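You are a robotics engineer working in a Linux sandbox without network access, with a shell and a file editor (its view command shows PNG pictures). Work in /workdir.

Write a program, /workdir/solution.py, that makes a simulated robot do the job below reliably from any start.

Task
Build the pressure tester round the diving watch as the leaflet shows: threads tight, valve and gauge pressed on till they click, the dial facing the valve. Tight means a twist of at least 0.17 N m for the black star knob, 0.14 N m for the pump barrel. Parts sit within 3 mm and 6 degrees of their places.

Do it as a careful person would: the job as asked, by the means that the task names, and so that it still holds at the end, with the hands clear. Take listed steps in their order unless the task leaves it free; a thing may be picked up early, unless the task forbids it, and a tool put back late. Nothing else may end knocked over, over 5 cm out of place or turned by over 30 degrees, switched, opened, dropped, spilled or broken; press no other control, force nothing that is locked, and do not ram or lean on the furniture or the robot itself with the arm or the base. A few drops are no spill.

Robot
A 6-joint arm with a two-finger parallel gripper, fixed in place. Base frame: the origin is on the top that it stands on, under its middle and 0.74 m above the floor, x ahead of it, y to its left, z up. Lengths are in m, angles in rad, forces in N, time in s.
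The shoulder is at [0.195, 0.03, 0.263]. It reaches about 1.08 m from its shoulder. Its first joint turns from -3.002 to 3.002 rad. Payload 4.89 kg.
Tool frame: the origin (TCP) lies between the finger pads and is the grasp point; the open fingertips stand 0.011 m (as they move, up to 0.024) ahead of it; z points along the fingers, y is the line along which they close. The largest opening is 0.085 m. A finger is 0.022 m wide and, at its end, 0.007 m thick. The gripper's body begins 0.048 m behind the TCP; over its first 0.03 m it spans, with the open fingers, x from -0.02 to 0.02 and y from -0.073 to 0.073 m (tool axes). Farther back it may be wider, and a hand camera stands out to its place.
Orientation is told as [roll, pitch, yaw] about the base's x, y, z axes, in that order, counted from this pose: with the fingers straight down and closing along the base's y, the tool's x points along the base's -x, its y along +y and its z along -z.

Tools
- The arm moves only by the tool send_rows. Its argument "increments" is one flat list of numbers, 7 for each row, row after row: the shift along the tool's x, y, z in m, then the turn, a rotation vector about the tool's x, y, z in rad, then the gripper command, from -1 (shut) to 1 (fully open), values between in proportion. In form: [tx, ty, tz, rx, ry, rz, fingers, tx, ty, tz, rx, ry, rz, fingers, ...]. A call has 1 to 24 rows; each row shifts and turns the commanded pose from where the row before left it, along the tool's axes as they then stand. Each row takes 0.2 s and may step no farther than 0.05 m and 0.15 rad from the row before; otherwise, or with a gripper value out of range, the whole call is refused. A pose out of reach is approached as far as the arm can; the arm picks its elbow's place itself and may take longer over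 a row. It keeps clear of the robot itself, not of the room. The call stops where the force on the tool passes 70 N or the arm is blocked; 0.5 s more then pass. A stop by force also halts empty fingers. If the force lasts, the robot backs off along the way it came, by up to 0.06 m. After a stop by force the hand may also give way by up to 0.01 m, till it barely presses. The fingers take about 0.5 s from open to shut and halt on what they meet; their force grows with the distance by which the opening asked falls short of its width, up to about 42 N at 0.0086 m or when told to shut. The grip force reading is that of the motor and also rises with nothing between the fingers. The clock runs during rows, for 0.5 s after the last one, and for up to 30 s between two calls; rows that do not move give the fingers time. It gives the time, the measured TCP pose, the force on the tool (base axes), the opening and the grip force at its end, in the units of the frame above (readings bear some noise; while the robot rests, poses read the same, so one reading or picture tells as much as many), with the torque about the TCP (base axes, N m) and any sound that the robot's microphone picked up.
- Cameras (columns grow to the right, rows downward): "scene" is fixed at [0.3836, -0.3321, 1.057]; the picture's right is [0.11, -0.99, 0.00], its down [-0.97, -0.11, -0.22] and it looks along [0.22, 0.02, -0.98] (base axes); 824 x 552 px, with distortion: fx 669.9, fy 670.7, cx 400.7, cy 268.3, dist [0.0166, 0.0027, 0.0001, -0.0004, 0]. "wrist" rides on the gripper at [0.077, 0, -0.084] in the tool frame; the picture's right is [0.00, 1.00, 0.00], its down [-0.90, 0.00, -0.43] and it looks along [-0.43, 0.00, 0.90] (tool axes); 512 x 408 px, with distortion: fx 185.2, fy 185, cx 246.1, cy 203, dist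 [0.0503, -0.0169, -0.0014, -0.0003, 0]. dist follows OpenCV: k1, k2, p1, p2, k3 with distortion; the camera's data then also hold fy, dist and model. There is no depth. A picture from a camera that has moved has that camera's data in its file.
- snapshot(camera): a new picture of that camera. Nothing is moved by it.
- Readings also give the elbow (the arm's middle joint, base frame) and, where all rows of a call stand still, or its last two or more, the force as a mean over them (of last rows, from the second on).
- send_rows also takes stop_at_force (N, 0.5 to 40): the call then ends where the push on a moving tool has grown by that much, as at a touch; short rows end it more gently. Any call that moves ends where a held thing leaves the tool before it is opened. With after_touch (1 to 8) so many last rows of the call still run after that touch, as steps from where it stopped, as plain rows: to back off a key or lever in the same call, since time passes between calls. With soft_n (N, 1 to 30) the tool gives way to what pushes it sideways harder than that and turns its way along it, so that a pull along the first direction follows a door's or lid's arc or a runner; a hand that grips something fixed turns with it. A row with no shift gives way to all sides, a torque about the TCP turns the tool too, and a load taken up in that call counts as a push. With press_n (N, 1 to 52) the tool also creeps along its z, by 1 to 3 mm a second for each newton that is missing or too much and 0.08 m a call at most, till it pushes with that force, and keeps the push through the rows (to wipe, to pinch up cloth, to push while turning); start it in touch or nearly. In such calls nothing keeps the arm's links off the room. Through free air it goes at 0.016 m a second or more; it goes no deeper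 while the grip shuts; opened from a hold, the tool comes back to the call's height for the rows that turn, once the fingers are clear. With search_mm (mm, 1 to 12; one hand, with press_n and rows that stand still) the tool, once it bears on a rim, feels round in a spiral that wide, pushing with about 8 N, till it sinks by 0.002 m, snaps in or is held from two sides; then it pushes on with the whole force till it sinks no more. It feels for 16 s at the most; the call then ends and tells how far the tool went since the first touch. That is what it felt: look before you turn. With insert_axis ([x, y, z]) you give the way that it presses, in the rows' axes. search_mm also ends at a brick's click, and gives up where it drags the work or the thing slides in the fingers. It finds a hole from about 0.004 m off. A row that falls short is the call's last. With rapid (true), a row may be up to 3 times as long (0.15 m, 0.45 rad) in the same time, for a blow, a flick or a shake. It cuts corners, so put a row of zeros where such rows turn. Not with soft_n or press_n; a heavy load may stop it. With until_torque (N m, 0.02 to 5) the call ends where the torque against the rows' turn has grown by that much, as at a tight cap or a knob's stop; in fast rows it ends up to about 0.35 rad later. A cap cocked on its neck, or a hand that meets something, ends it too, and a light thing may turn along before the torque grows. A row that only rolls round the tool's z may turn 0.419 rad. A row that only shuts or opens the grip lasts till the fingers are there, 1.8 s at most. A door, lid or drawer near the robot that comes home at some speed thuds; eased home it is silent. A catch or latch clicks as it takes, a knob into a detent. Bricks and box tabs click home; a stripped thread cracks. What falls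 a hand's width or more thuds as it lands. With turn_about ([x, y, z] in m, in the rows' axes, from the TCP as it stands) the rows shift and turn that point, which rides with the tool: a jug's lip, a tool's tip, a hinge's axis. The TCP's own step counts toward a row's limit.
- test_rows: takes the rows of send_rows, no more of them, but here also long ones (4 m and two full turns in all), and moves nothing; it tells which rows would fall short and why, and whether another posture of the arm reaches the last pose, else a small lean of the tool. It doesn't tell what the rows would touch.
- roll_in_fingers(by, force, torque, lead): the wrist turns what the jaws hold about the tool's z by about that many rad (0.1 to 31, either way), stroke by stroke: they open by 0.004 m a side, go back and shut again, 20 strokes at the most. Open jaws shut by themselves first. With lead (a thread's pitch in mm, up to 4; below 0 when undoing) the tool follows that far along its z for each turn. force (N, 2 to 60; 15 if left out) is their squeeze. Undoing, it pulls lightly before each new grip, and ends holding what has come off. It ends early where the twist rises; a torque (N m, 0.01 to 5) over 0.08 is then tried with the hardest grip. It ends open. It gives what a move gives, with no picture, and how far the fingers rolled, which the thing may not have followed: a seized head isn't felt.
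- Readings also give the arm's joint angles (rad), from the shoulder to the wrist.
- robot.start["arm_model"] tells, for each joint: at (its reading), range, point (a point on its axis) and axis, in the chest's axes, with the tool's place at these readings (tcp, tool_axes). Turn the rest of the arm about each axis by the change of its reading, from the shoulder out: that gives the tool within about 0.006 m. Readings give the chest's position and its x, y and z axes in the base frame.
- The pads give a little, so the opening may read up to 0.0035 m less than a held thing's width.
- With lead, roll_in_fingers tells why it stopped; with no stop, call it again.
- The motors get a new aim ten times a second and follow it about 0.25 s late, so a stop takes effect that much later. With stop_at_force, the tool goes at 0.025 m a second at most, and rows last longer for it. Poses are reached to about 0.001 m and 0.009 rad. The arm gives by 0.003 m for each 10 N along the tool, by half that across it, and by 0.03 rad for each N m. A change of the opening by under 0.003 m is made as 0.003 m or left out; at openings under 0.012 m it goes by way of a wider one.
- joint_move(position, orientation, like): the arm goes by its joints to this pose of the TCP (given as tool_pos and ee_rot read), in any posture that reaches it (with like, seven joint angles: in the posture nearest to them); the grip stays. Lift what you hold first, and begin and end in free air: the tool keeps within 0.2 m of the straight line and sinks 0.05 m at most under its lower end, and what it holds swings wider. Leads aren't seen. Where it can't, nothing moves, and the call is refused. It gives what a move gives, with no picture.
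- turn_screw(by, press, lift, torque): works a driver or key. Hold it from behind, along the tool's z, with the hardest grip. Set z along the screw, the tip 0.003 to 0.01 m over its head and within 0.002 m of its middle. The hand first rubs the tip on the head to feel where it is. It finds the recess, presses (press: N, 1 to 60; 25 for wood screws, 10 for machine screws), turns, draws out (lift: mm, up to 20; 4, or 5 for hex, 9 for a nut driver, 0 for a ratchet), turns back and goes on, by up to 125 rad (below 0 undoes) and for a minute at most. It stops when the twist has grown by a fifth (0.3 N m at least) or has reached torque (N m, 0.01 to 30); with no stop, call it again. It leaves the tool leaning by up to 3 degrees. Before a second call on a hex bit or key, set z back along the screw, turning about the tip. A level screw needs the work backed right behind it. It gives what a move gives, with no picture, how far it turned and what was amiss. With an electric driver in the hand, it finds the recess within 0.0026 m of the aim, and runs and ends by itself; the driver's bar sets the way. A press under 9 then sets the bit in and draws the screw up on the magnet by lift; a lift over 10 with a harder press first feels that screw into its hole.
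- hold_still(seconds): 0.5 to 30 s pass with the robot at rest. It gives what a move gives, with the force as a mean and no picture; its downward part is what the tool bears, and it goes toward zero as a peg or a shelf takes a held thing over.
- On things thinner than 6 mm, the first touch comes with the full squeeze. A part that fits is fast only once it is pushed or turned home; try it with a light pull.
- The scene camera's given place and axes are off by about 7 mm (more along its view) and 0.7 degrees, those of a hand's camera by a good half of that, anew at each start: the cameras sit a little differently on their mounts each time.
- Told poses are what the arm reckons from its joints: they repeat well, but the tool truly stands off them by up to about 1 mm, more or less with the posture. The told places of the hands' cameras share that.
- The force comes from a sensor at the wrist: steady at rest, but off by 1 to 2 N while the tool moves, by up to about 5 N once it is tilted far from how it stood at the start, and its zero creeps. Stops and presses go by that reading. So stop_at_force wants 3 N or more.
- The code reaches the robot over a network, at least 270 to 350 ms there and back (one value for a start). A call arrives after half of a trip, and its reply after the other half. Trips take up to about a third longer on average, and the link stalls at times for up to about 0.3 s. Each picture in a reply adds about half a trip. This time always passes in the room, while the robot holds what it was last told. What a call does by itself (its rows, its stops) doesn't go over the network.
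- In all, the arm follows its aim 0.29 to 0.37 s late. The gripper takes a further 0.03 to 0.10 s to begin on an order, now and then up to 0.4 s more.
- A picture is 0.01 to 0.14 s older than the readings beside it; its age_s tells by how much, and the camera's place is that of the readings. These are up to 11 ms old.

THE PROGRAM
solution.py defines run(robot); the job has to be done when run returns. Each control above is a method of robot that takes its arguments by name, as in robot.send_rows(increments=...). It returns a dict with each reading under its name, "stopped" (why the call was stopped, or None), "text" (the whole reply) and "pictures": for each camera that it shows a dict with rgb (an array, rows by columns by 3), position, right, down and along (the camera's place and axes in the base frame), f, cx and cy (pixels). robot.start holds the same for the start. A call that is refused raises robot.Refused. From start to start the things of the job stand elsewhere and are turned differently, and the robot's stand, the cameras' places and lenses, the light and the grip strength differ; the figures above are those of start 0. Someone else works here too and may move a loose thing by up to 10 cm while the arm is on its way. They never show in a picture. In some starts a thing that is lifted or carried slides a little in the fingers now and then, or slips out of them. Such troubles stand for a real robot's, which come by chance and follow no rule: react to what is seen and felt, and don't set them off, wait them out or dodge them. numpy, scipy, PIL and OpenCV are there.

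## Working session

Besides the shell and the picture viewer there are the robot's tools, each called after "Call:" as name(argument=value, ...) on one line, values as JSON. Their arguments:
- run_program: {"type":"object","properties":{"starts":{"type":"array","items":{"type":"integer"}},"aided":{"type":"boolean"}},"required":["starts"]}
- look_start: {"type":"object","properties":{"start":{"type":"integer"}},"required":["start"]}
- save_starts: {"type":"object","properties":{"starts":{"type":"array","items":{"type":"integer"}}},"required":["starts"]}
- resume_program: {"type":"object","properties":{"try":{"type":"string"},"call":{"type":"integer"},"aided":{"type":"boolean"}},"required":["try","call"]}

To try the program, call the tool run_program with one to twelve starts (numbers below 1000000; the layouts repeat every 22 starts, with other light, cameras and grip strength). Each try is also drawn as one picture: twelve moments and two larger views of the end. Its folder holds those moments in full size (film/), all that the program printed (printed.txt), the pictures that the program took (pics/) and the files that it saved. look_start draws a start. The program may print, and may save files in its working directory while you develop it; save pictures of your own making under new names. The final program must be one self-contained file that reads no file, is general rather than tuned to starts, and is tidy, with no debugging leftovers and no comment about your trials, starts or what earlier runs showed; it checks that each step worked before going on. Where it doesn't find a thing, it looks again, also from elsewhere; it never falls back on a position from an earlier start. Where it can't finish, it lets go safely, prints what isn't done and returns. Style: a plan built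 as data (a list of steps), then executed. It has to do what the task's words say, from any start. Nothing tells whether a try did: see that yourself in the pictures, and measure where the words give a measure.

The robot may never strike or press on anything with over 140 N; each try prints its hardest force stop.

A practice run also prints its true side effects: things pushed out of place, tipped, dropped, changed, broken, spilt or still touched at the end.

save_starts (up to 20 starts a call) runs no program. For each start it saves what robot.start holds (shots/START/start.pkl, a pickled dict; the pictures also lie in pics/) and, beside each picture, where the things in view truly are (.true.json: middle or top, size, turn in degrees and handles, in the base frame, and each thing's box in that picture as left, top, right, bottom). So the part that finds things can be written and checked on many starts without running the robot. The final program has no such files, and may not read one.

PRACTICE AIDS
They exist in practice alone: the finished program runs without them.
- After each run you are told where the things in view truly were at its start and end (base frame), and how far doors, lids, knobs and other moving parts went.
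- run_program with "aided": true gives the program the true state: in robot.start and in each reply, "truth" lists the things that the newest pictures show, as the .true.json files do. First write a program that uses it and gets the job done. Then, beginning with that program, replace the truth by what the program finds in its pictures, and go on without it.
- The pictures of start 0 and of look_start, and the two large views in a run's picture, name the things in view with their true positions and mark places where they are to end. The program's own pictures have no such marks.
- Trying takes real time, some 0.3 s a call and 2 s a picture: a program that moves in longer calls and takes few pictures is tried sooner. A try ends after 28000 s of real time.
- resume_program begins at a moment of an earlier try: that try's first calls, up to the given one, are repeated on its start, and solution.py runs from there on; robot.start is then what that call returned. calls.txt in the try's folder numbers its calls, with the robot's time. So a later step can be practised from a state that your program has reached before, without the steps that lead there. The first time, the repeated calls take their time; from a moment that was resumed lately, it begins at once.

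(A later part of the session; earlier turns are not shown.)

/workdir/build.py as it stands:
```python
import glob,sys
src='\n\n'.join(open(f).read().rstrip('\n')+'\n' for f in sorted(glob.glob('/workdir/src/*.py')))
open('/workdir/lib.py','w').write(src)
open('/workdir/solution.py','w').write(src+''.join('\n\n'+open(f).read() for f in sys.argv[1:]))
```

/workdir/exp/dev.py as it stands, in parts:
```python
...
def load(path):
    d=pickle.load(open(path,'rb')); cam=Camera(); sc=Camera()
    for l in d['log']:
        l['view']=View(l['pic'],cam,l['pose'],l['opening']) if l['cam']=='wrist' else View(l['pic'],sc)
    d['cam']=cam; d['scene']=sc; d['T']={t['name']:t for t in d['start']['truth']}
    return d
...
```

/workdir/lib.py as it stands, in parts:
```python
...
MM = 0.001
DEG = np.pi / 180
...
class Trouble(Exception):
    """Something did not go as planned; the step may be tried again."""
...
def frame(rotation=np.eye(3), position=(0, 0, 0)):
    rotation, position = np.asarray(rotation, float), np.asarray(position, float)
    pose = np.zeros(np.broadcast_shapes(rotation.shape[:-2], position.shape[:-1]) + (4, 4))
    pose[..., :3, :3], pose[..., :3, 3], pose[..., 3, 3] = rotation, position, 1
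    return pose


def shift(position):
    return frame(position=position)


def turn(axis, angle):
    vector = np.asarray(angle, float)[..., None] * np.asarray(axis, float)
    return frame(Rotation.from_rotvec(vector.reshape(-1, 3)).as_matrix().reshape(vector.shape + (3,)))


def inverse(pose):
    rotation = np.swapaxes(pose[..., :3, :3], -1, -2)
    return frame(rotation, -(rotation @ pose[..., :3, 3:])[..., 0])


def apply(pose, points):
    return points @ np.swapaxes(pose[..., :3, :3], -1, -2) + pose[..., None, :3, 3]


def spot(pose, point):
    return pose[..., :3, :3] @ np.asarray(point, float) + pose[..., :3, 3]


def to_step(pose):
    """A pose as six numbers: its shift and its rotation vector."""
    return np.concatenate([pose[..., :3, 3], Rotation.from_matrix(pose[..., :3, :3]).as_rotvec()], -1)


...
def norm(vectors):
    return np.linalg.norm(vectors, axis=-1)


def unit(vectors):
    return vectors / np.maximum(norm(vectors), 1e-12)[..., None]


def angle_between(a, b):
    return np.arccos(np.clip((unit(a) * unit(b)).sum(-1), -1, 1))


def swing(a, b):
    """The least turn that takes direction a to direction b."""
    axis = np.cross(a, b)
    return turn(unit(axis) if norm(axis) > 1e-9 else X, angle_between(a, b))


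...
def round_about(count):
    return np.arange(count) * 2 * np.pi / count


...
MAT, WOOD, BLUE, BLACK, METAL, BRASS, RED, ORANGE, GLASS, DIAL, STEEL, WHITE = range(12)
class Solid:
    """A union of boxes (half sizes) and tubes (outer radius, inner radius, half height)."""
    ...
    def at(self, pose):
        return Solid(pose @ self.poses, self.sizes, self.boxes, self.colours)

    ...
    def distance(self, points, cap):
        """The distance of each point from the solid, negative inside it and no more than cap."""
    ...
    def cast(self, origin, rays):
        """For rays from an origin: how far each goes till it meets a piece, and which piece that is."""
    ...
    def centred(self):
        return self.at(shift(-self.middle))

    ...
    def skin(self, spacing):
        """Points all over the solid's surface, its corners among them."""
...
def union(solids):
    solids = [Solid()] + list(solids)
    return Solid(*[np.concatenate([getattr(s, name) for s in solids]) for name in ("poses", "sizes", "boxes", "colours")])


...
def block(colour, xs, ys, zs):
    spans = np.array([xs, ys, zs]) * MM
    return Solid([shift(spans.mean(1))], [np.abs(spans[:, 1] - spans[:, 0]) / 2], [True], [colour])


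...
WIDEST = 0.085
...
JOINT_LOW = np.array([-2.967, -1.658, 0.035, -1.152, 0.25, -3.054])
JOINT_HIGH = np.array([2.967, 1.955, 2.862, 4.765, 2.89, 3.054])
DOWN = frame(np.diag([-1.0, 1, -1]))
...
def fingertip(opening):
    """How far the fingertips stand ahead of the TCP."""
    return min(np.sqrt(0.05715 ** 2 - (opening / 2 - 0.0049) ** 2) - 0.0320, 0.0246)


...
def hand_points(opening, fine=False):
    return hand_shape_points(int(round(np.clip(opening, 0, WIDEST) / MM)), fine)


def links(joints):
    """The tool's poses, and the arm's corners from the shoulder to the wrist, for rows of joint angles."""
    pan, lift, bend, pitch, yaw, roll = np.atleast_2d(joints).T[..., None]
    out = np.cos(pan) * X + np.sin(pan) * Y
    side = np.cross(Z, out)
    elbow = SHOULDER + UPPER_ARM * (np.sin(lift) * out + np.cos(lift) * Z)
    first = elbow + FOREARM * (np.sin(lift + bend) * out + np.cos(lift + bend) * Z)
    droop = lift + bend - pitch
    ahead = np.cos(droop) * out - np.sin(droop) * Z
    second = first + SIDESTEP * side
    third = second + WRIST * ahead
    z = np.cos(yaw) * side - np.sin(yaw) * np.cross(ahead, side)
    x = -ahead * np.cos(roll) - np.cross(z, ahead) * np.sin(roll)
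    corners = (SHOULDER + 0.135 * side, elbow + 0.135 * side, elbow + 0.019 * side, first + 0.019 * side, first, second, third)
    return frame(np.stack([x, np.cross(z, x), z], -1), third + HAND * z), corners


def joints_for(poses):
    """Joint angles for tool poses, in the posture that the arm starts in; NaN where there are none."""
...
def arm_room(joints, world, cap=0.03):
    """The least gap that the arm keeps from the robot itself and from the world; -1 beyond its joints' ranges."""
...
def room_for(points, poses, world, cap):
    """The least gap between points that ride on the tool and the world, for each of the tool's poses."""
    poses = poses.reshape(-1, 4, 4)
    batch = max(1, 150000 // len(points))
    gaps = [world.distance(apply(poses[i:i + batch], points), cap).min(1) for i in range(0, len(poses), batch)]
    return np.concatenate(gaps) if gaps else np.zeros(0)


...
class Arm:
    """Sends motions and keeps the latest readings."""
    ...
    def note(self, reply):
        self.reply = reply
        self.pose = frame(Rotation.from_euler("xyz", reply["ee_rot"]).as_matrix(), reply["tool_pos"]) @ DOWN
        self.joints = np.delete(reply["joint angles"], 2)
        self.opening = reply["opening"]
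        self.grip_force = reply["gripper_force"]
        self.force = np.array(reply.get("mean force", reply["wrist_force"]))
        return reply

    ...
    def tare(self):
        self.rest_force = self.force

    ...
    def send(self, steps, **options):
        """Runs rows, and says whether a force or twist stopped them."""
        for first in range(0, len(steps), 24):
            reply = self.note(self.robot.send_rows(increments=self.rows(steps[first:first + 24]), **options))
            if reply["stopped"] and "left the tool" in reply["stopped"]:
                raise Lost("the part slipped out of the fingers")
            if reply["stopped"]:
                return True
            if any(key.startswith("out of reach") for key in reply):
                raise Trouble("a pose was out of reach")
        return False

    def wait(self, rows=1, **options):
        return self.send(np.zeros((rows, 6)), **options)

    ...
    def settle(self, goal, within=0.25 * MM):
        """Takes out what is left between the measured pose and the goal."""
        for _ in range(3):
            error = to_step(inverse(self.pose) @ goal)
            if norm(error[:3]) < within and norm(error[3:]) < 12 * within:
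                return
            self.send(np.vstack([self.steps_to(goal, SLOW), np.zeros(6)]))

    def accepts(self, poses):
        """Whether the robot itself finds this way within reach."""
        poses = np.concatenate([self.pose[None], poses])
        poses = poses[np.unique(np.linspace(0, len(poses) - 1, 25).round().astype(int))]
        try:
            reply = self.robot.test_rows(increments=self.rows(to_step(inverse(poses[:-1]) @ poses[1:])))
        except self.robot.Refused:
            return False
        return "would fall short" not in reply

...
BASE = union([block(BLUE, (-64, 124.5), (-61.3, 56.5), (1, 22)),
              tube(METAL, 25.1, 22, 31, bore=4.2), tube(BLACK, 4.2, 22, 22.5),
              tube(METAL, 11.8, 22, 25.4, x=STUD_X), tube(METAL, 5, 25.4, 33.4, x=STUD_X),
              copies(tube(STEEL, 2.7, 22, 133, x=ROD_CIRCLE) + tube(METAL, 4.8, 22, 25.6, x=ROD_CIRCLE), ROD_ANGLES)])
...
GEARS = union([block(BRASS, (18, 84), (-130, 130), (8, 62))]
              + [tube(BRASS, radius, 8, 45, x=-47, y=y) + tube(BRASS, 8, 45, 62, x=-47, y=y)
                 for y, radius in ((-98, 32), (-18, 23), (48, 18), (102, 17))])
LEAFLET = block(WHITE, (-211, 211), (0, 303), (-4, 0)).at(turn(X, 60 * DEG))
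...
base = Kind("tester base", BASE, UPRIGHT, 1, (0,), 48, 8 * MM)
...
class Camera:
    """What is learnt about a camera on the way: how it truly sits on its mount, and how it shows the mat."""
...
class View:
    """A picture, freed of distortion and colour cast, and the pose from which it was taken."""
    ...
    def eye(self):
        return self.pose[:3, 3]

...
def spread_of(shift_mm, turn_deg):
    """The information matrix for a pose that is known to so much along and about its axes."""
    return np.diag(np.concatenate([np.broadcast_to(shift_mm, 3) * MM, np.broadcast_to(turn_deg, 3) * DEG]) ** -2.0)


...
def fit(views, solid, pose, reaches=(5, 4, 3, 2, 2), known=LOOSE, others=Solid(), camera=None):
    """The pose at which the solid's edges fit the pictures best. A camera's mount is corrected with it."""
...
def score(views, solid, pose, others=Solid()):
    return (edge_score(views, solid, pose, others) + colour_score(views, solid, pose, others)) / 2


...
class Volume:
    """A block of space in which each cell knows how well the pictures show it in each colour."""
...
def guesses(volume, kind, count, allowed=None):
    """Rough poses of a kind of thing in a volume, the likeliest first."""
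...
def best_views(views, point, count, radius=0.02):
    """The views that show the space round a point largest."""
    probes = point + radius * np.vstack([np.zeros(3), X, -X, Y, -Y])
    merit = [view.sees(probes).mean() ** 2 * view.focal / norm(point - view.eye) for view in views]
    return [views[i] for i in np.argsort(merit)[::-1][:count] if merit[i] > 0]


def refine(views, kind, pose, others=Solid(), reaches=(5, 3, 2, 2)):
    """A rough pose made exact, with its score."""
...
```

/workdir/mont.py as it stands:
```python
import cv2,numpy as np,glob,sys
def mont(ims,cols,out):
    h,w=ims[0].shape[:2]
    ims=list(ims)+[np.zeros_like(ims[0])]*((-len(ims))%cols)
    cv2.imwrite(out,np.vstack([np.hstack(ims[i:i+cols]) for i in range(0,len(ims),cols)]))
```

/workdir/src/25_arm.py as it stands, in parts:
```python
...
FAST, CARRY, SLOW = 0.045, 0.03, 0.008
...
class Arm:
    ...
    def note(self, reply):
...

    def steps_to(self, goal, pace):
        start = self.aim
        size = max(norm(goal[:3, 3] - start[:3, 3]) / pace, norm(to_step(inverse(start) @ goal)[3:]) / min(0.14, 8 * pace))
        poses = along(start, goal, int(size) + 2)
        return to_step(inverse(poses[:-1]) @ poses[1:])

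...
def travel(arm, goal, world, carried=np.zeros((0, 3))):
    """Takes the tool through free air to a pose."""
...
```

View /workdir/start0/pics/000_scene.png

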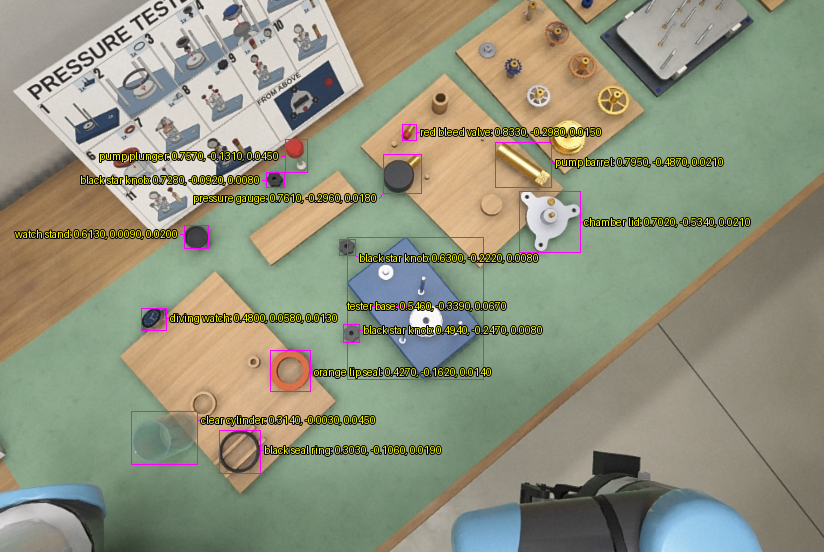

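```bash
cd /workdir && cat > src/50_grips.py <<'EOF'
# ---------------------------------------------------------------- grips

APPROACH = 0.05
STRAIGHT, LEANING = np.zeros(1), np.arange(-165, 181, 7.5) * DEG
ALL_ROUND = round_about(24)


@dataclass(eq=False)
class Hold:
    """A place where the pads may pinch a part: the ends of the line between them and the width there, in mm."""
    start: tuple
    end: tuple
    width: float
    azimuths: np.ndarray = field(default_factory=ALL_ROUND.copy)
    leans: np.ndarray = field(default_factory=LEANING.copy)
    squeeze: float = 9
    cost: float = 0


@dataclass(eq=False)
class Grip:
    """The tool's pose in a part's frame. Grips of one family differ only by a turn about the part's axis."""
    hold: Hold
    pose: np.ndarray
    lean: float
    cost: float
    family: tuple

    @property
    def width(self):
        return self.hold.width * MM


HOLDS = {
    ring: [Hold((0, 26.3, 1.6), (0, 26.3, 3.4), 7.4, leans=STRAIGHT)],
    stand: [Hold((0, 0, 33), (0, 0, 38.3), 36.2), Hold((0, 0, 13), (0, 0, 32), 12, cost=0.5)],
    watch: [Hold((0, -9, 5.7), (0, 9, 5.7), 40, np.array([90, 270]) * DEG),
            Hold((0, -1.6, 4), (0, -1.6, 12), 36.8, np.array([0, 180]) * DEG, cost=1)],
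    cylinder: [Hold((0, 0, 40), (0, 0, 80), 59.2, squeeze=5)],
    lip_seal: [Hold((0, 23.2, 6.5), (0, 23.2, 12), 13.3, leans=STRAIGHT)],
    lid: [Hold((0, 0, 9), (0, 0, 25), 24)],
    knob: [Hold((0, 0, 5), (0, 0, 15.4), 24.5, round_about(12))],
    valve: [Hold((0, 0, 14), (0, 0, 24.6), 13.6)],
    gauge: [Hold((0, -9, 43.9), (0, 9, 43.9), 49.8, np.array([0, 180]) * DEG)],
    barrel: [Hold((0, 0, 77.7), (0, 0, 92), 25.4), Hold((0, 0, 30), (0, 0, 62), 21.8, cost=0.1)],
    plunger: [Hold((0, 0, 72.5), (0, 0, 89.3), 27.8)],
}


@lru_cache(None)
def grips_of(kind):
    """All grips in which the pads cover enough of a hold and the rest of the hand stays off the part."""
    found = []
    for hold in HOLDS[kind]:
        ends, tip = np.array([hold.start, hold.end]) * MM, fingertip(hold.width * MM)
        line, wanted = np.linspace(*ends, 12), min(norm(ends[1] - ends[0]), 0.014)
        points = hand_points(hold.width * MM + 0.004, True)
        for lean, side, depth in itertools.product(hold.leans, (0, -4, 4, -8, 8), (-12, -6, -2, 0, 1.3, 2.5, 4, 6, 9, 14)):
            grip = turn(Y, lean) @ DOWN @ shift((side * MM, 0, depth * MM - tip))
            for azimuth in hold.azimuths if kind.folds == 1 else hold.azimuths[:1]:
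                pose = shift(ends.mean(0)) @ turn(Z, azimuth) @ grip
                x, _, z = apply(inverse(pose), line).T
                covered = np.mean((np.abs(x) < 10.5 * MM) & (z < tip) & (z > tip - 0.03)) * norm(ends[1] - ends[0])
                inset = np.minimum(11 * MM - np.abs(x), tip - z).max()
                if covered < 0.6 * wanted or inset < 2 * MM or kind.solid.distance(apply(pose, points), 0.01).min() < 0.5 * MM:
                    continue
                cost = hold.cost + max(0, 1 - covered / wanted) + 0.03 * abs(side) + 0.6 * max(0, 1 - inset / 0.008)
                turns = turn(Z, [0] if kind.folds == 1 else hold.azimuths)
                found += [Grip(hold, turned, lean, cost, (hold, lean, side, depth, azimuth)) for turned in turns @ pose]
    return found


def openings(grip):
    """Openings with which the fingers may come and go, the roomiest first."""
    return [min(grip.width + gap, WIDEST) for gap in (0.014, 0.007)]


def stance_cost(poses, world):
    """How awkward tool poses are for the arm, together with the way in to them; infinite where it cannot take them."""
    cost = 0.5 * angle_between(poses[:, :3, 2], -Z) ** 2
    for way in (poses, shift(Z * 0.08) @ poses, poses @ shift(-Z * APPROACH)):
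        joints = joints_for(way)
        room = arm_room(joints, world)
        cramped = np.maximum(0, 0.45 - np.minimum(joints - JOINT_LOW, JOINT_HIGH - joints)).sum(1)
        cost = np.where(room > 0.008, cost + 10 * (0.03 - room) + cramped, np.inf)
    return cost


def gap_cost(grip, pose, way_in, world):
    """How tight it is for the hand to come to a pose along a direction and shut, and the best opening for that."""
    floor, rest = world[world.bounds()[1][:, 2] < spot(pose, Z * 0.026)[2] + 0.004], world
    rest = rest[rest.bounds()[1][:, 2] >= spot(pose, Z * 0.026)[2] + 0.004]
    shut = hand_points(grip.width, True)
    under = room_for(shut, pose, floor, 0.003)[0]
    if under < 0.7 * MM:
        return np.inf, None
    way = shift(-np.outer((0, 0.004, 0.012, 0.025, 0.04, 0.06), way_in)) @ pose
    gaps = [min(room_for(hand_points(opening, True), way, rest, 0.006).min(), (opening - grip.width) / 1.6)
            for opening in openings(grip)]
    gap = min(max(gaps), room_for(shut, pose, rest, 0.006)[0])
    if gap < 0.7 * MM:
        return np.inf, None
    return 2 * MM / gap - 1 / 3 + 0.5 * MM / under - 1 / 6, openings(grip)[int(np.argmax(gaps))]


@dataclass
class Move:
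    """How to take a part and where to put it down, with the fingers' openings at both ends."""
    grip: Grip
    opening: float
    goal: np.ndarray
    release: float


def plan_move(kind, pose, goals, world, grips, tries=400):
    """The best grip for taking a part from its pose to one of the goals, or None."""
    poses = pose @ np.array([grip.pose for grip in grips])
    rough = np.array([grip.cost for grip in grips]) + np.where(poses[:, 2, 2] < -0.45, 0, np.inf)
    for opening in {grip.width for grip in grips}:
        corners = np.array([(x, y, fingertip(opening)) for x in (-0.011, 0.011) for y in (-opening / 2, opening / 2)])
        which = np.flatnonzero(np.isfinite(rough) & [grip.width == opening for grip in grips])
        rough[which[room_for(corners, poses[which], world, 0.003) < 0.7 * MM]] = np.inf
    usable = np.flatnonzero(np.isfinite(rough))
    rough[usable] += stance_cost(poses[usable], world)
    usable = np.flatnonzero(np.isfinite(rough))

    ends = {}
    for grip in {grips[i].family: grips[i] for i in usable}.values():
        tools = goals @ grip.pose
        costs = np.full(len(goals), np.inf)
        costs[tools[:, 2, 2] < -0.45] = stance_cost(tools[tools[:, 2, 2] < -0.45], world)
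        ends[grip.family] = [(cost, tools[i]) for i, cost in sorted(enumerate(costs), key=lambda pair: pair[1]) if cost < np.inf]

    @lru_cache(None)
    def best_end(family):
        best = np.inf, None, None
        for cost, tool in ends[family][:40]:
            if cost + 0.05 >= best[0]:
                break
            tight, opening = gap_cost(next(grip for grip in grips if grip.family == family), tool, -Z, world)
            best = min(best, (cost + tight, tool, opening), key=lambda end: end[0])
        return best

    bounds = [(rough[i] + ends[grips[i].family][0][0], i) for i in usable if ends[grips[i].family]]
    best, move = np.inf, None
    for bound, i in sorted(bounds)[:tries]:
        if bound + 0.1 >= best:
            break
        tight, opening = gap_cost(grips[i], poses[i], poses[i, :3, 2], world)
        if bound + tight < best:
            cost, tool, release = best_end(grips[i].family)
            if rough[i] + tight + cost < best:
                best, move = rough[i] + tight + cost, Move(grips[i], opening, tool @ inverse(grips[i].pose), release)
    return move
EOF
python3 build.py && cat > exp/t13.py <<'EOF'
from dev import *
for k in HOLDS:
    t=time.time(); g=grips_of(k); print(k.name,len(g),len({x.family for x in g}),round(time.time()-t,1))
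EOF
python3 exp/t13.py; sed -n 1,60p runs/011_start16/calls.txt | cut -c1-200 | head -20; ls runs/011_start16
```

```text
black seal ring 144 6 0.0
watch stand 32448 1352 1.1
diving watch 5728 5728 3.4
clear cylinder 32520 1355 0.5
orange lip seal 144 6 0.0
chamber lid 3932 3932 17.6
black star knob 15348 1279 0.7
red bleed valve 30696 1279 0.5
pressure gauge 2350 2350 0.8
pump barrel 56472 2353 1.0
pump plunger 32616 1359 0.6
1 1.1 s send_rows
2 6.1 s send_rows
3 7.9 s send_rows
4 8.2 s snapshot
5 11.0 s send_rows
6 12.4 s send_rows
7 13.8 s send_rows
8 15.2 s send_rows
9 15.6 s snapshot
10 18.7 s send_rows
11 19.1 s snapshot
12 25.1 s send_rows
13 27.3 s send_rows
14 27.6 s snapshot
15 33.6 s send_rows
16 36.0 s send_rows
17 36.3 s snapshot
18 42.3 s send_rows
19 48.1 s send_rows
20 50.1 s send_rows
calls.txt
data.pkl
film
film.png
pics
printed.txt
solution.py
```

```bash
cd /workdir && cat > src/50_grips.py <<'EOF'
# ---------------------------------------------------------------- grips

APPROACH = 0.05
STRAIGHT, LEANING = np.zeros(1), np.arange(-172.5, 181, 7.5) * DEG
LEAST_GAP = 0.7 * MM


@dataclass(eq=False)
class Hold:
    """A place where the pads may pinch a part: the ends of the line between them and the width there, in mm."""
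    start: tuple
    end: tuple
    width: float
    azimuths: tuple = tuple(range(0, 360, 15))
    leaning: bool = True
    squeeze: float = 9
    cost: float = 0


@dataclass(eq=False)
class Grip:
    """The tool's pose in a part's frame, and the turns about the part's axis that give the same grip."""
    hold: Hold
    pose: np.ndarray
    turns: np.ndarray
    lean: float
    cost: float

    @property
    def width(self):
        return self.hold.width * MM


HOLDS = {
    ring: [Hold((0, 26.3, 1.6), (0, 26.3, 3.4), 7.4, leaning=False)],
    stand: [Hold((0, 0, 33), (0, 0, 38.3), 36.2), Hold((0, 0, 13), (0, 0, 32), 12, cost=0.5)],
    watch: [Hold((0, 0, 3.5), (0, 0, 8), 40, (90, 270)), Hold((0, -1.6, 4), (0, -1.6, 9), 36.8, (0, 180), cost=1)],
    cylinder: [Hold((0, 0, 62), (0, 0, 80), 59.2, squeeze=5), Hold((0, 0, 25), (0, 0, 55), 59.2, squeeze=5, cost=0.5)],
    lip_seal: [Hold((0, 23.2, 6.5), (0, 23.2, 12), 13.3, leaning=False)],
    lid: [Hold((0, 0, 9), (0, 0, 25), 24)],
    knob: [Hold((0, 0, 5), (0, 0, 15.4), 24.5, tuple(range(0, 360, 30)))],
    valve: [Hold((0, 0, 14), (0, 0, 24.6), 13.6)],
    gauge: [Hold((0, 0, 39), (0, 0, 49), 49.8, (0, 180))],
    barrel: [Hold((0, 0, 77.7), (0, 0, 92), 25.4), Hold((0, 0, 30), (0, 0, 62), 21.8, cost=0.1)],
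    plunger: [Hold((0, 0, 72.5), (0, 0, 89.3), 27.8)],
}


@lru_cache(None)
def grips_of(kind):
    """All grips in which the pads cover enough of a hold."""
    found = []
    for hold in HOLDS[kind]:
        ends, tip = np.array([hold.start, hold.end]) * MM, fingertip(hold.width * MM)
        line, length = np.linspace(*ends, 12) - ends.mean(0), norm(ends[1] - ends[0])
        turns, wanted = turn(Z, np.array(hold.azimuths) * DEG), min(length, 0.014)
        for lean, side, depth in itertools.product(LEANING if hold.leaning else STRAIGHT, (0, -3, 3, -6, 6),
                                                   (-2, 0, 1.4, 2.5, 4.5, 7, 10, 14)):
            pose = turn(Y, lean) @ DOWN @ shift((side * MM, 0, depth * MM - tip))
            x, _, z = apply(inverse(pose), line).T
            inset = np.minimum(11 * MM - np.abs(x), tip - z)
            covered = np.mean(inset > 0) * length
            if covered > 0.6 * wanted and inset.max() > 2 * MM:
                cost = hold.cost + max(0, 1 - covered / wanted) + 0.03 * abs(side) + 0.6 * max(0, 1 - inset.max() / 0.008)
                pose = shift(ends.mean(0)) @ pose
                if kind.folds == 1:
                    found += [Grip(hold, turned @ pose, np.eye(4)[None], lean, cost) for turned in turns]
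                else:
                    found.append(Grip(hold, pose, turns, lean, cost))
    return found


def openings(grip):
    """Openings with which the fingers may come and go, the roomiest first."""
    return [min(grip.width + gap, WIDEST) for gap in (0.016, 0.007)]


def tilt_cost(poses):
    tilt = angle_between(poses[..., :3, 2], -Z)
    return np.where(tilt < 64 * DEG, 0.5 * tilt ** 2, np.inf)


def stance_cost(poses, world):
    """How awkward tool poses are for the arm, together with the ways to them; infinite where it cannot take them."""
    cost = tilt_cost(poses)
    for way in (poses, shift(Z * 0.08) @ poses, poses @ shift(-Z * APPROACH)):
        joints = joints_for(way)
        room = arm_room(joints, world)
        cramped = np.maximum(0, 0.45 - np.minimum(joints - JOINT_LOW, JOINT_HIGH - joints)).sum(1)
        cost = np.where(room > 0.008, cost + 10 * (0.03 - room) + cramped, np.inf)
    return cost


def gap_cost(grip, pose, way_in, world):
    """How tight it is for the hand to come to a pose along a direction and shut, and the best opening for that."""
    lowest = apply(pose, hand_points(grip.width, True))[:, 2].min()
    is_floor = (world.bounds()[1][:, 2] < lowest + 0.001) & world.boxes
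    under = room_for(hand_points(grip.width, True), pose, world[is_floor], 0.003)[0]
    beside = room_for(hand_points(grip.width, True), pose, world[~is_floor], 0.006)[0]
    if min(under, beside) < LEAST_GAP:
        return np.inf, None
    way = shift(-np.outer((0, 0.005, 0.012, 0.025, 0.04, 0.06), way_in)) @ pose
    gaps = [min(room_for(hand_points(opening, True), way, world[~is_floor], beside).min(), (opening - grip.width) / 1.5)
            for opening in openings(grip)]
    if max(gaps) < LEAST_GAP:
        return np.inf, None
    return 2 * MM / max(gaps) - 1 / 3 + 0.5 * MM / under - 1 / 6, openings(grip)[int(np.argmax(gaps))]


@dataclass
class Move:
    """How to take a part and where to put it down: the tool's pose on the part, and the openings at both ends."""
    grip: Grip
    on_part: np.ndarray
    opening: float
    goal: np.ndarray
    release: float


def plan_move(kind, pose, goals, world, grips):
    """The best way to take a part from its pose to one of the goals, or None."""
    options = [(grip, turned @ grip.pose) for grip in grips for turned in grip.turns]
    at_end = {grip: tilt_cost(goals @ grip.pose).min() for grip in grips}
    poses = pose @ np.array([on_part for _, on_part in options])
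    bounds = np.array([grip.cost + at_end[grip] for grip, _ in options])
    usable = np.flatnonzero(np.isfinite(bounds + tilt_cost(poses)))
    tips = np.array([(0.011, options[i][0].width / 2 + 0.004, fingertip(options[i][0].width)) for i in usable]).reshape(-1, 1, 3)
    corners = apply(poses[usable], tips * [(1, 1, 1), (1, -1, 1), (-1, 1, 1), (-1, -1, 1)])
    usable = usable[world.distance(corners, 0.003).min(1) > LEAST_GAP]
    bounds[usable] += stance_cost(poses[usable], world)

    @lru_cache(None)
    def best_end(grip):
        best, tools = (np.inf, None, None), goals @ grip.pose
        if room_for(hand_points(grip.width + 0.006, True), grip.pose, kind.solid, 0.01)[0] > 0.3 * MM:
            costs = stance_cost(tools, world)
            for i in np.argsort(costs)[:30]:
                if costs[i] + 0.03 < best[0]:
                    tight, opening = gap_cost(grip, tools[i], -Z, world)
                    best = min(best, (costs[i] + tight, tools[i], opening), key=lambda end: end[0])
        return best

    best, move = np.inf, None
    for tried, i in enumerate(usable[np.argsort(bounds[usable])]):
        grip, on_part = options[i]
        if bounds[i] + 0.002 * tried * (move is not None) >= best or tried > 3000:
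            break
        cost, opening = gap_cost(grip, poses[i], poses[i, :3, 2], world)
        cost += bounds[i] - at_end[grip]
        if cost + at_end[grip] < best and cost + best_end(grip)[0] < best:
            end_cost, tool, release = best_end(grip)
            best, move = cost + end_cost, Move(grip, on_part, opening, tool @ inverse(on_part), release)
    return move
EOF
cat > src/55_bench.py <<'EOF'
# ---------------------------------------------------------------- the bench and what lies on it

TABLE = block(MAT, (-2000, 2000), (-2000, 2000), (-50, 0))
LEAFLET_AND_PROP = union([LEAFLET, block(WHITE, (-211, 211), (0, 303), (-60, 0)).at(turn(X, 60 * DEG)),
                          block(WHITE, (-211, 211), (90, 200), (0, 150))])
SURROUNDINGS = union([block(WHITE, (-2000, 2000), (205, 300), (0, 1500)),
                      block(WHITE, (470, 2000), (-10, 205), (0, 270)), block(WHITE, (-2000, -540), (-10, 205), (0, 270)),
                      block(WHITE, (600, 2000), (-570, 0), (0, 120))])
GOOD = 0.45


@dataclass(eq=False)
class Thing:
    """A thing on the bench. Once it is built in, seat is its pose on the tester's base."""
    kind: Kind
    pose: np.ndarray = None
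    seat: np.ndarray = None

    @property
    def solid(self):
        return self.kind.solid.at(self.pose)

    @property
    def centre(self):
        return centre(self.kind, self.pose)


class Bench:
    """Where everything is, and the looking that finds it out."""

    def __init__(self, robot, arm):
        self.robot, self.arm = robot, arm
        self.camera = Camera()
        self.mount = inverse(arm.pose) @ View(robot.start["pictures"]["wrist"], self.camera).told
        self.things = []
        self.fixtures = Solid()
        self.base = None

    def solids(self, *without):
        return union(thing.solid for thing in self.things if thing.pose is not None and thing not in without)

    def world(self, *without):
        return TABLE + self.fixtures + self.solids(*without)

    def built(self):
        return [thing for thing in self.things if thing.seat is not None]

    def place_base(self, pose):
        self.base.pose = pose
        for thing in self.built():
            thing.pose = pose @ thing.seat

    def snapshot(self):
        reply = self.arm.note(self.robot.snapshot(camera="wrist"))
        return View(reply["pictures"]["wrist"], self.camera, self.arm.pose, self.arm.opening)

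    def look_at(self, point, count, radius=0.02, subject=None):
        """Close views of the space round a point, from different sides."""
        self.arm.open_wide(self.world())
        world, others, views = self.world(), self.solids(subject), []
        options = list(itertools.product(round_about(12), np.array([0, 20, -20, 40]) * DEG, (0.05, 0.08, 0.12, 0.17, 0.23)))
        yaw, lean, away = np.array(options).T
        poses = shift(point) @ turn(Z, yaw) @ turn(Y, lean) @ DOWN @ shift(np.outer(away + radius, (0.2, 0, -1)) - 0.025 * X)
        joints = joints_for(poses)
        usable = arm_room(joints, world) > 0.012
        usable[usable] = room_for(hand_points(WIDEST), poses[usable], world, 0.03) > 0.018
        poses, joints, eyes = poses[usable], joints[usable], (poses[usable] @ self.mount)[:, :3, 3]
        probes = point + 0.7 * radius * np.vstack([Z, X, -X, Y, -Y])
        depth = others[others.colours != GLASS].cast(eyes[:, None], probes - eyes[:, None])[0]
        costs = 8 * away[usable] + 0.5 * np.abs(lean[usable]) + 2 * np.mean(depth < 1 - radius / norm(eyes - point)[:, None], 1)
        while len(views) < count and np.isfinite(costs).any():
            best = np.argmin(costs + 0.15 * norm((joints - self.arm.joints) * (3, 3, 3, 1, 1, 0.7)))
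            costs[best] = np.inf
            try:
                travel(self.arm, poses[best], world)
            except Trouble:
                continue
            views.append(self.snapshot())
            costs += 3 * np.maximum(0, 1 - angle_between(eyes - point, eyes[best] - point) / (50 * DEG))
        return views

    def search(self, views, thing, point, reach):
        """The best score and pose for a thing within reach of a point."""
        kind, others = thing.kind, self.solids(thing)
        half = reach + kind.solid.centred.extent + 0.015
        top = 2 * kind.solid.centred.extent + 0.025
        volume = Volume(views, shift(point * (1, 1, 0)), (-half, -half, 0.001), (half, half, top), 0.75 * kind.grain)

        def allowed(poses):
            centres = centre(kind, poses)
            return (norm((centres - point)[:, :2]) < reach) & (others.distance(centres, 0.01) > 0)

        poses = [pose for _, pose in guesses(volume, kind, 6, allowed)] + [thing.pose] * (thing.pose is not None)
        results = [refine(best_views(views, centre(kind, pose), 4), kind, pose, others) for pose in poses]
        return max(results, key=lambda result: result[0], default=(-1, None))

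    def locate(self, thing):
        """Takes a close look at a loose part."""
        point = thing.centre
        views = self.look_at(point, 3, thing.kind.solid.centred.extent / 2, thing)
        quality, pose = self.search(views, thing, point, 0.02)
        if quality < GOOD:
            raise Trouble(f"the {thing.kind.name} is not where it was")
        thing.pose = pose
        return views
EOF
python3 - <<'EOF'
import re
s=open('src/25_arm.py').read()
s=s.replace('''    def steps_to(self, goal, pace):''','''    def open_wide(self, world):
        """Opens the fingers fully, first rising as far as that needs."""
        if self.asked < WIDEST:
            poses = shift(np.outer((0, 0.02, 0.04, 0.07, 0.1, 0.14), Z)) @ self.pose
            self.line(poses[np.argmax(room_for(hand_points(WIDEST), poses, world, 0.015))], CARRY)
            self.grip(WIDEST)

    def steps_to(self, goal, pace):''')
open('src/25_arm.py','w').write(s)
EOF
python3 build.py && cat > exp/t13.py <<'EOF'
from dev import *
for k in HOLDS:
    t=time.time(); g=grips_of(k); print(k.name,len(g),sum(len(x.turns) for x in g),round(time.time()-t,1))
EOF
python3 exp/t13.py; python3 - <<'EOF'
import json
for s in (12,20):
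    for c in ('scene','wrist'):
        for t in json.load(open(f'/workdir/shots/{s}/pics/000_{c}.true.json'))['things']: print(s,c[0],t['name'],t['centre'],t['yaw'],t['tilt'])
EOF
```

```text
black seal ring 30 720 0.0
watch stand 2994 71856 0.2
diving watch 5600 5600 0.2
clear cylinder 3314 79536 0.2
orange lip seal 30 720 0.0
chamber lid 33840 33840 0.2
black star knob 1396 16752 0.1
red bleed valve 1396 33504 0.1
pressure gauge 2844 2844 0.1
pump barrel 2986 71664 0.2
pump plunger 1604 38496 0.1
12 s tester base [0.247, -0.467, 0.067] -90.0 0
12 s black seal ring [0.207, -0.185, 0.019] -86.0 0
12 s watch stand [0.329, -0.253, 0.028] -29.0 0
12 s diving watch [0.362, -0.348, 0.007] 5.0 0
12 s clear cylinder [0.427, -0.179, 0.048] -142.0 0
12 s orange lip seal [0.191, -0.294, 0.014] 134.0 0
12 s chamber lid [0.199, -0.688, 0.025] -164.0 0
12 s pump plunger [0.245, -0.799, 0.053] -176.0 0
12 s black star knob [0.09, -0.503, 0.008] -132.0 0
12 s black star knob [0.36, -0.563, 0.016] 2.0 0
12 s black star knob [0.416, -0.396, 0.008] -107.0 0
12 s pressure gauge [0.456, -0.809, 0.01] 132.0 90
12 s red bleed valve [0.182, -0.803, 0.015] -34.0 87
12 s pump barrel [0.091, -0.683, 0.017] 57.0 84
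12 s pressure tester leaflet [0.581, -0.48, 0.133] -90.0 0
12 s seal board [0.305, -0.233, 0.01] -86.0 0
12 w tester base [0.247, -0.467, 0.067] -90.0 0
12 w black seal ring [0.207, -0.185, 0.019] -86.0 0
12 w watch stand [0.329, -0.253, 0.028] -29.0 0
12 w diving watch [0.362, -0.348, 0.007] 5.0 0
12 w clear cylinder [0.427, -0.179, 0.048] -142.0 0
12 w orange lip seal [0.191, -0.294, 0.014] 134.0 0
12 w chamber lid [0.199, -0.688, 0.025] -164.0 0
12 w pump plunger [0.245, -0.799, 0.053] -176.0 0
12 w black star knob [0.09, -0.503, 0.008] -132.0 0
12 w black star knob [0.36, -0.563, 0.016] 2.0 0
12 w black star knob [0.416, -0.396, 0.008] -107.0 0
12 w pressure gauge [0.456, -0.809, 0.01] 132.0 90
12 w red bleed valve [0.182, -0.803, 0.015] -34.0 87
12 w pump barrel [0.091, -0.683, 0.017] 57.0 84
12 w pressure tester leaflet [0.581, -0.48, 0.133] -90.0 0
12 w seal board [0.305, -0.233, 0.01] -86.0 0
20 s tester base [0.237, -0.43, 0.067] -90.0 0
20 s black seal ring [0.215, -0.132, 0.019] -86.0 0
20 s watch stand [0.386, -0.23, 0.028] 133.0 0
20 s diving watch [0.434, -0.115, 0.015] 25.0 0
20 s clear cylinder [0.022, -0.298, 0.04] -156.0 0
20 s orange lip seal [0.222, -0.233, 0.014] -86.0 0
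20 s chamber lid [0.378, -0.361, 0.025] 105.0 0
20 s pump plunger [0.362, -0.603, 0.053] -159.0 0
20 s black star knob [0.451, -0.514, 0.008] -24.0 0
20 s black star knob [0.106, -0.377, 0.008] -179.0 0
20 s black star knob [0.437, -0.456, 0.008] 150.0 0
20 s pressure gauge [0.091, -0.583, 0.01] -139.0 90
20 s red bleed valve [0.482, -0.692, 0.007] -92.0 87
20 s pump barrel [0.368, -0.658, 0.021] -179.0 90
20 s knob board [0.37, -0.43, 0.004] -90.0 0
20 s pressure tester leaflet [0.581, -0.43, 0.133] -90.0 0
20 w tester base [0.237, -0.43, 0.067] -90.0 0
20 w black seal ring [0.215, -0.132, 0.019] -86.0 0
20 w watch stand [0.386, -0.23, 0.028] 133.0 0
20 w diving watch [0.434, -0.115, 0.015] 25.0 0
20 w clear cylinder [0.022, -0.298, 0.04] -156.0 0
20 w orange lip seal [0.222, -0.233, 0.014] -86.0 0
20 w chamber lid [0.378, -0.361, 0.025] 105.0 0
20 w pump plunger [0.362, -0.603, 0.053] -159.0 0
20 w black star knob [0.451, -0.514, 0.008] -24.0 0
20 w black star knob [0.106, -0.377, 0.008] -179.0 0
20 w black star knob [0.437, -0.456, 0.008] 150.0 0
20 w pressure gauge [0.091, -0.583, 0.01] -139.0 90
20 w red bleed valve [0.482, -0.692, 0.007] -92.0 87
20 w pump barrel [0.368, -0.658, 0.021] -179.0 90
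20 w knob board [0.37, -0.43, 0.004] -90.0 0
20 w pressure tester leaflet [0.581, -0.43, 0.133] -90.0 0
```

```bash
cd /workdir && cat > src/60_handling.py <<'EOF'
# ---------------------------------------------------------------- taking, carrying and putting down

ON_THE_TABLE = spread_of((5, 5, 0.3), (0.05, 0.05, 2))
AS_RECKONED = spread_of(1, 0.3)
IN_THE_FINGERS = spread_of((1.5, 0.3, 1.5), (0.7, 4, 0.7))
TOUCH = 5


class Hand:
    """Handles the parts, and knows how the held one sits in the fingers."""

    def __init__(self, arm, bench):
        self.arm, self.bench = arm, bench
        self.thing = self.move = self.in_hand = None

    @property
    def carried(self):
        return apply(self.in_hand, self.thing.kind.solid.skin(8 * MM))

    def tool_for(self, pose):
        return pose @ inverse(self.in_hand)

    def take(self, thing, move, views):
        arm, bench, kind = self.arm, self.bench, thing.kind
        arm.grip(move.opening)
        travel(arm, thing.pose @ move.on_part @ shift(-Z * APPROACH), bench.world())
        view = bench.snapshot()
        if score([view], kind.solid, thing.pose, bench.solids(thing)) < 0.6 * GOOD:
            raise Trouble(f"the {kind.name} has been moved")
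        thing.pose = refine(views + [view], kind, thing.pose, bench.solids(thing), (2, 2))[1]
        grasp = thing.pose @ move.on_part
        if norm(grasp[:3, 3] - spot(arm.pose, Z * APPROACH)) > 0.004:
            grasp = arm.pose @ shift(Z * APPROACH)
        arm.line(grasp @ shift(-Z * 0.025))
        arm.settle(grasp @ shift(-Z * 0.025))
        if arm.line(grasp, stop_at_force=TOUCH):
            arm.line(grasp @ shift(-Z * APPROACH))
            raise Trouble(f"the fingers met something on the way to the {kind.name}")
        arm.grip(move.grip.width - move.grip.hold.squeeze * MM)
        self.thing, self.move, self.in_hand = thing, move, inverse(move.on_part)
        thing.pose = None
        arm.line(shift(Z * 0.012) @ arm.pose, 0.004)
        arm.line(shift(Z * 0.04) @ arm.pose)
        arm.tare()
        self.look()

    def look(self):
        """A picture, from which the held part's place in the fingers is renewed."""
        view, solid = self.bench.snapshot(), self.thing.kind.solid
        held = solid.at(self.in_hand)
        pose = fit([view], held, view.tool, (4, 3, 2, 2), IN_THE_FINGERS)
        self.in_hand = inverse(view.tool) @ pose @ self.in_hand
        self.quality = score([view], held, pose)
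        view.held = solid.at(self.in_hand)
        return view

    def sight_base(self):
        """Renews where the tester stands and how the part is held, both from the same picture."""
        bench, view = self.bench, self.look()
        tester = union([BASE] + [thing.kind.solid.at(thing.seat) for thing in bench.built()])
        return fit([view], tester, bench.base.pose, (3, 2, 2), AS_RECKONED, bench.solids(bench.base, *bench.built()))

    def bring(self, seat, entry):
        """Carries the part to just above its seat on the tester, and returns the tool's pose for that seat."""
        arm, bench = self.arm, self.bench
        goal = bench.base.pose @ seat
        heights = np.arange(entry + 0.01, 0.25, 0.01)
        above = shift(np.outer(heights, Z)) @ self.tool_for(goal)
        points = np.concatenate([hand_points(arm.opening), self.carried])
        tight = room_for(points, above, bench.world(), 0.02) < 0.015
        height = heights[np.flatnonzero(tight).max(initial=-1) + 1]
        travel(arm, shift(Z * height) @ self.tool_for(goal), bench.world(), self.carried)
        for height in (entry + 0.004, entry + 0.002):
            tool = self.tool_for(self.sight_base() @ seat)
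            arm.line(shift(Z * (arm.pose[2, 3] - tool[2, 3])) @ tool)
            arm.line(shift(Z * height) @ tool)
            arm.settle(shift(Z * height) @ tool)
        arm.tare()
        return tool

    def let_go(self, way_out=Z):
        arm, thing = self.arm, self.thing
        thing.pose = arm.pose @ self.in_hand
        arm.grip(self.move.release)
        self.thing = None
        arm.line(shift(way_out * 0.01) @ arm.pose, 0.004)
        self.back_off(way_out)

    def back_off(self, way_out=Z):
        poses = shift(np.outer(np.arange(0.02, 0.16, 0.01), way_out)) @ self.arm.pose
        room = room_for(hand_points(self.arm.opening), poses, self.bench.world(), 0.02)
        self.arm.line(poses[np.argmax(room)], 0.015)

    def poise(self, point, opening, poses=turn(Z, round_about(24)) @ DOWN):
        """Brings the empty hand straight above where its fingertips are to meet a point; returns that pose."""
        world = self.bench.world()
        poses = shift(point + Z * fingertip(opening)) @ poses
        gaps = room_for(hand_points(opening, True), shift(Z * 0.008) @ poses, world, 0.006)
        pose = poses[np.argmin(stance_cost(poses, world) + 2 * MM / np.maximum(gaps, 1e-5))]
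        self.arm.grip(opening)
        ways = shift(np.outer(np.arange(0.02, 0.16, 0.01), Z)) @ pose
        travel(self.arm, ways[np.argmax(room_for(hand_points(opening), ways, world, 0.02))], world)
        self.arm.line(shift(Z * 0.012) @ pose)
        self.arm.settle(shift(Z * 0.012) @ pose)
        self.arm.tare()
        return pose
EOF
cat > exp/devhook.py <<'EOF'
import os, pickle, time, sys
np.set_printoptions(precision=2, suppress=True, linewidth=220)
LOG = open('log.txt', 'w')
def log(*a): print(*a, file=LOG, flush=True)
def mm(v): return np.round(np.array(v) / MM, 1)
def st(p):
    s = to_step(p); return f'{mm(s[:3])} {np.round(s[3:] / DEG, 1)}'

class Spy:
    """logs every call"""
    def __init__(self, robot, first=0):
        self._r, self.start, self.Refused, self.n, self.truth, self.shots = robot, robot.start, robot.Refused, first, {}, []
        self.see(robot.start)
    def see(self, r):
        T = r.get('truth') or []
        for name in {t['name'] for t in T}:
            x = [t for t in T if t['name'] == name]
            old = [o for o in self.truth.get(name, []) if name == 'black star knob' and len(x) < 3 and all(norm(np.subtract(o['centre'], t['centre'])) > 0.01 for t in x)]
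            self.truth[name] = (x + old)[:3]
    def __getattr__(self, name):
        f = getattr(self._r, name)
        def call(**k):
            r = f(**k); self.n += 1; self.see(r)
            o = {a: b for a, b in k.items() if a != 'increments'}
            rows = len(k.get('increments', [])) // 7
            if name == 'snapshot':
                self.shots.append(dict(n=self.n, pic=r['pictures'][k['camera']], reply={a: b for a, b in r.items() if a != 'pictures'}))
                log(self.n, 'snap', len(self.shots) - 1)
            elif name != 'test_rows':
                known = ('text','pictures','clock','tool_pos','ee_rot','wrist_force','torque','opening','gripper_force','joint angles','elbow','chest position','chest axes','truth','stopped','mean force')
                log(self.n, name[:4], rows, o or '', f"t{r['clock']:.0f}", mm(r['tool_pos']), 'F', np.array(r['wrist_force']), 'T', r['torque'], 'o', mm(r['opening']), r['gripper_force'], r['stopped'] or '', {a: b for a, b in r.items() if a not in known} or '')
            return r
        return call

KINDS = {k.name: k for k in (ring, stand, watch, cylinder, lip_seal, lid, knob, valve, gauge, barrel, plunger, base, leaflet, seal_board, pump_board, knob_board, gear_board)}
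def save_state(robot, bench, tag, hand=None):
    d = dict(n=robot.n, things=[(t.kind.name, t.pose, t.seat) for t in bench.things], error=bench.camera.error, mat=bench.camera.mat, mount=bench.mount,
             fixtures=(bench.fixtures.poses, bench.fixtures.sizes, bench.fixtures.boxes, bench.fixtures.colours), asked=bench.arm.asked, rest=bench.arm.rest_force)
    pickle.dump(d, open(f'state_{tag}.pkl', 'wb')); log('STATE', tag, robot.n)
def load_state(d, robot, arm):
    bench = Bench.__new__(Bench); bench.robot, bench.arm, bench.camera = robot, arm, Camera()
    bench.camera.error, bench.camera.mat, bench.mount, bench.fixtures = d['error'], d['mat'], d['mount'], Solid(*d['fixtures'])
    bench.things = [Thing(KINDS[n], p, s) for n, p, s in d['things']]; bench.base = next(t for t in bench.things if t.kind is base)
    arm.asked, arm.rest_force, robot.n = d['asked'], d['rest'], d['n']
    return bench

def aided_survey(robot, bench):
    arm = bench.arm; T = robot.truth
    flat = lambda t: shift(np.array(t['centre']) * [1, 1, 0]) @ turn(Z, t['yaw'] * DEG)
    L = flat(T['pressure tester leaflet'][0]) @ shift((0, -0.0965, 0))
    bench.fixtures = (LEAFLET_AND_PROP + SURROUNDINGS).at(L) + block(WHITE, (-600, 600), (-520, 0), (0, 105)).at(L)
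    bench.base = Thing(base, flat(T['tester base'][0]) @ shift([-0.0303, 0.0024, 0])); bench.things = [bench.base]
    views = bench.look_at(spot(bench.base.pose, Z * 0.06), 5, 0.05, bench.base)
    p = fit(views, BASE, bench.base.pose, (10, 8, 6, 4, 3), ON_THE_TABLE, camera=bench.camera)
    bench.base.pose = fit(views, BASE, p, (3, 2, 2), ON_THE_TABLE, camera=bench.camera)
    log('mount', st(bench.camera.error), 'score', score(views, BASE, bench.base.pose))
    for x in (-0.22, 0.22): views += bench.look_at(spot(L, (x, -0.2, 0.05)), 1, 0.08)
    bench.fixtures = (LEAFLET_AND_PROP + SURROUNDINGS).at(L) + GEARS.at(L @ shift((0.464, -0.18, 0)))
    for k in (seal_board, pump_board, knob_board):
        if k.name in T:
            q, p = refine(views, k, flat(T[k.name][0]), reaches=(8, 5, 3, 2)); bench.things.append(Thing(k, p)); log(k.name, round(q, 2))
    for k in HOLDS:
        for t in T[k.name]:
            up = Z if t['tilt'] < 45 else unit(np.array([0.001, 1, 0]))
            bench.things.append(Thing(k, shift(t['centre']) @ turn(Z, t['yaw'] * DEG) @ swing(up, Z) @ shift(-k.solid.middle)))

def true_seat(robot, bench, thing):
    c = thing.centre; t = min(robot.truth[thing.kind.name], key=lambda t: norm(c - t['centre'])); b = robot.truth['tester base'][0]
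    return f"true: centre on base {mm(spot(inverse(bench.base.pose), t['centre']))} z {mm(t['foot_top_z'])} tilt {t['tilt']} yaw {t['yaw'] - b['yaw']} | base {b['centre']} {b['yaw']}"
EOF
cat > exp/e1.py <<'EOF'
SEATS = {ring: (0, 0, 22), stand: (0, 0, 22), watch: (0, 0, 60.3), cylinder: (0, 0, 27), lip_seal: (0, 0, 101.2), lid: (0, 0, 113.2)}
ENTRY = {ring: 10, stand: 9, watch: 0, cylinder: 5, lip_seal: 6, lid: 20}
def run(robot):
    robot = Spy(robot); arm = Arm(robot); bench = Bench(robot, arm); hand = Hand(arm, bench)
    log(os.path.exists('/workdir/lib.py'), os.getcwd())
    try:
        aided_survey(robot, bench); save_state(robot, bench, 'survey')
        for kind in SEATS:
            thing = next(t for t in bench.things if t.kind is kind); log('=====', kind.name)
            views = bench.locate(thing); log('located', mm(thing.centre), robot.truth[kind.name][0]['centre'], 'tilt', angle_between(thing.pose[:3, 2], Z) / DEG)
            seats = shift(np.array(SEATS[kind]) * MM) @ turn(Z, round_about(1 if kind.folds == 1 else 24))
            t = time.time()
            move = plan_move(kind, thing.pose, bench.base.pose @ shift(Z * (0.009 if kind is ring else 0)) @ seats, bench.world(thing), [g for g in grips_of(kind) if abs(g.lean) < 0.3])
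            log('move', round(time.time() - t, 1), st(inverse(DOWN) @ move.on_part), move.grip.cost, move.opening, move.release, st(inverse(bench.base.pose) @ move.goal @ move.on_part @ DOWN))
            seat = inverse(bench.base.pose) @ move.goal; seat[2, 3] = seats[0, 2, 3]
            hand.take(thing, move, views); log('in hand', st(hand.in_hand @ move.on_part), hand.quality)
            tool = hand.bring(seat, ENTRY[kind] * MM); log('in hand', st(hand.in_hand @ move.on_part), hand.quality)
            hit = arm.line(shift(-Z * 0.002) @ tool, 0.003, stop_at_force=TOUCH); log('left', mm(arm.pose[:3, 3] - tool[:3, 3]), arm.load)
            if kind is not ring and arm.pose[2, 3] - tool[2, 3] > 0.002:
                arm.wait(3, press_n=12, search_mm=3); log('left', mm(arm.pose[:3, 3] - tool[:3, 3]), arm.load)
            hand.look(); hand.let_go()
            if kind is ring:
                bench.snapshot(); log(true_seat(robot, bench, thing))
                thing.pose = bench.base.pose @ seat
                pose = hand.poise(spot(thing.pose, Z * 0.005), 0.0535)
                arm.line(shift(-Z * 0.002) @ pose, 0.003, stop_at_force=10); log('left', mm(arm.pose[:3, 3] - pose[:3, 3]), arm.load)
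                hand.back_off()
            views = bench.look_at(thing.centre, 2, 0.03, thing)
            q, thing.pose = refine(views, kind, thing.pose, bench.solids(thing)); thing.seat = inverse(bench.base.pose) @ thing.pose
            log('seat', round(q, 2), st(inverse(seat) @ thing.seat), true_seat(robot, bench, thing)); save_state(robot, bench, kind.name.split()[-1])
    except Exception:
        import traceback; log(traceback.format_exc())
    finally:
        pickle.dump(robot.shots, open('shots.pkl', 'wb'))
EOF
python3 build.py exp/devhook.py exp/e1.py && python3 -c "
import ast;ast.parse(open('solution.py').read())"
```

```text
(no output)
```

Call:
run_program(starts=[12], aided=true)

```text
start 12: the program ran to its end; ended at 4 s after 2 calls; force stops 0; side effects: none; picture: runs/012_start12/film.png
truly, at the start (base frame, m): tester base middle [0.247, -0.467, 0.067], turned -90.0 degrees; black seal ring middle [0.207, -0.185, 0.019], turned -86.0 degrees; watch stand middle [0.329, -0.253, 0.028], turned -29.0 degrees; diving watch middle [0.362, -0.348, 0.007], turned 5.0 degrees; clear cylinder middle [0.427, -0.179, 0.048], turned -142.0 degrees; orange lip seal middle [0.191, -0.294, 0.014], turned 134.0 degrees; chamber lid middle [0.199, -0.688, 0.025], turned -164.0 degrees; pump plunger middle [0.245, -0.799, 0.053], turned -176.0 degrees; black star knob middle [0.09, -0.503, 0.008], turned -132.0 degrees; black star knob middle [0.36, -0.563, 0.016], turned 2.0 degrees; black star knob middle [0.416, -0.396, 0.008], turned -107.0 degrees; pressure gauge middle [0.456, -0.809, 0.01], turned 132.0 degrees; red bleed valve middle [0.182, -0.803, 0.015], turned -34.0 degrees; pump barrel middle [0.091, -0.683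, 0.017], turned 57.0 degrees; pressure tester leaflet middle [0.581, -0.48, 0.133], turned -90.0 degrees; seal board middle [0.305, -0.233, 0.01], turned -86.0 degrees
truly, at the end (base frame, m): tester base middle [0.247, -0.467, 0.067], turned -90.0 degrees; black seal ring middle [0.207, -0.185, 0.019], turned -86.0 degrees; watch stand middle [0.329, -0.253, 0.028], turned -29.0 degrees; diving watch middle [0.362, -0.348, 0.007], turned 5.0 degrees; clear cylinder middle [0.427, -0.179, 0.048], turned -142.0 degrees; orange lip seal middle [0.191, -0.294, 0.014], turned 134.0 degrees; chamber lid middle [0.199, -0.688, 0.025], turned -164.0 degrees; pump plunger middle [0.245, -0.799, 0.053], turned -176.0 degrees; black star knob middle [0.09, -0.503, 0.008], turned -132.0 degrees; black star knob middle [0.36, -0.563, 0.016], turned 2.0 degrees; black star knob middle [0.416, -0.396, 0.008], turned -107.0 degrees; pressure gauge middle [0.456, -0.809, 0.01], turned 132.0 degrees; red bleed valve middle [0.182, -0.803, 0.015], turned -34.0 degrees; pump barrel middle [0.091, -0.683, 0.017], turned 57.0 degrees; knob board middle [0.37, -0.531, 0.004], turned -86.0 degrees; seal board middle [0.305, -0.233, 0.01], turned -86.0 degrees
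```

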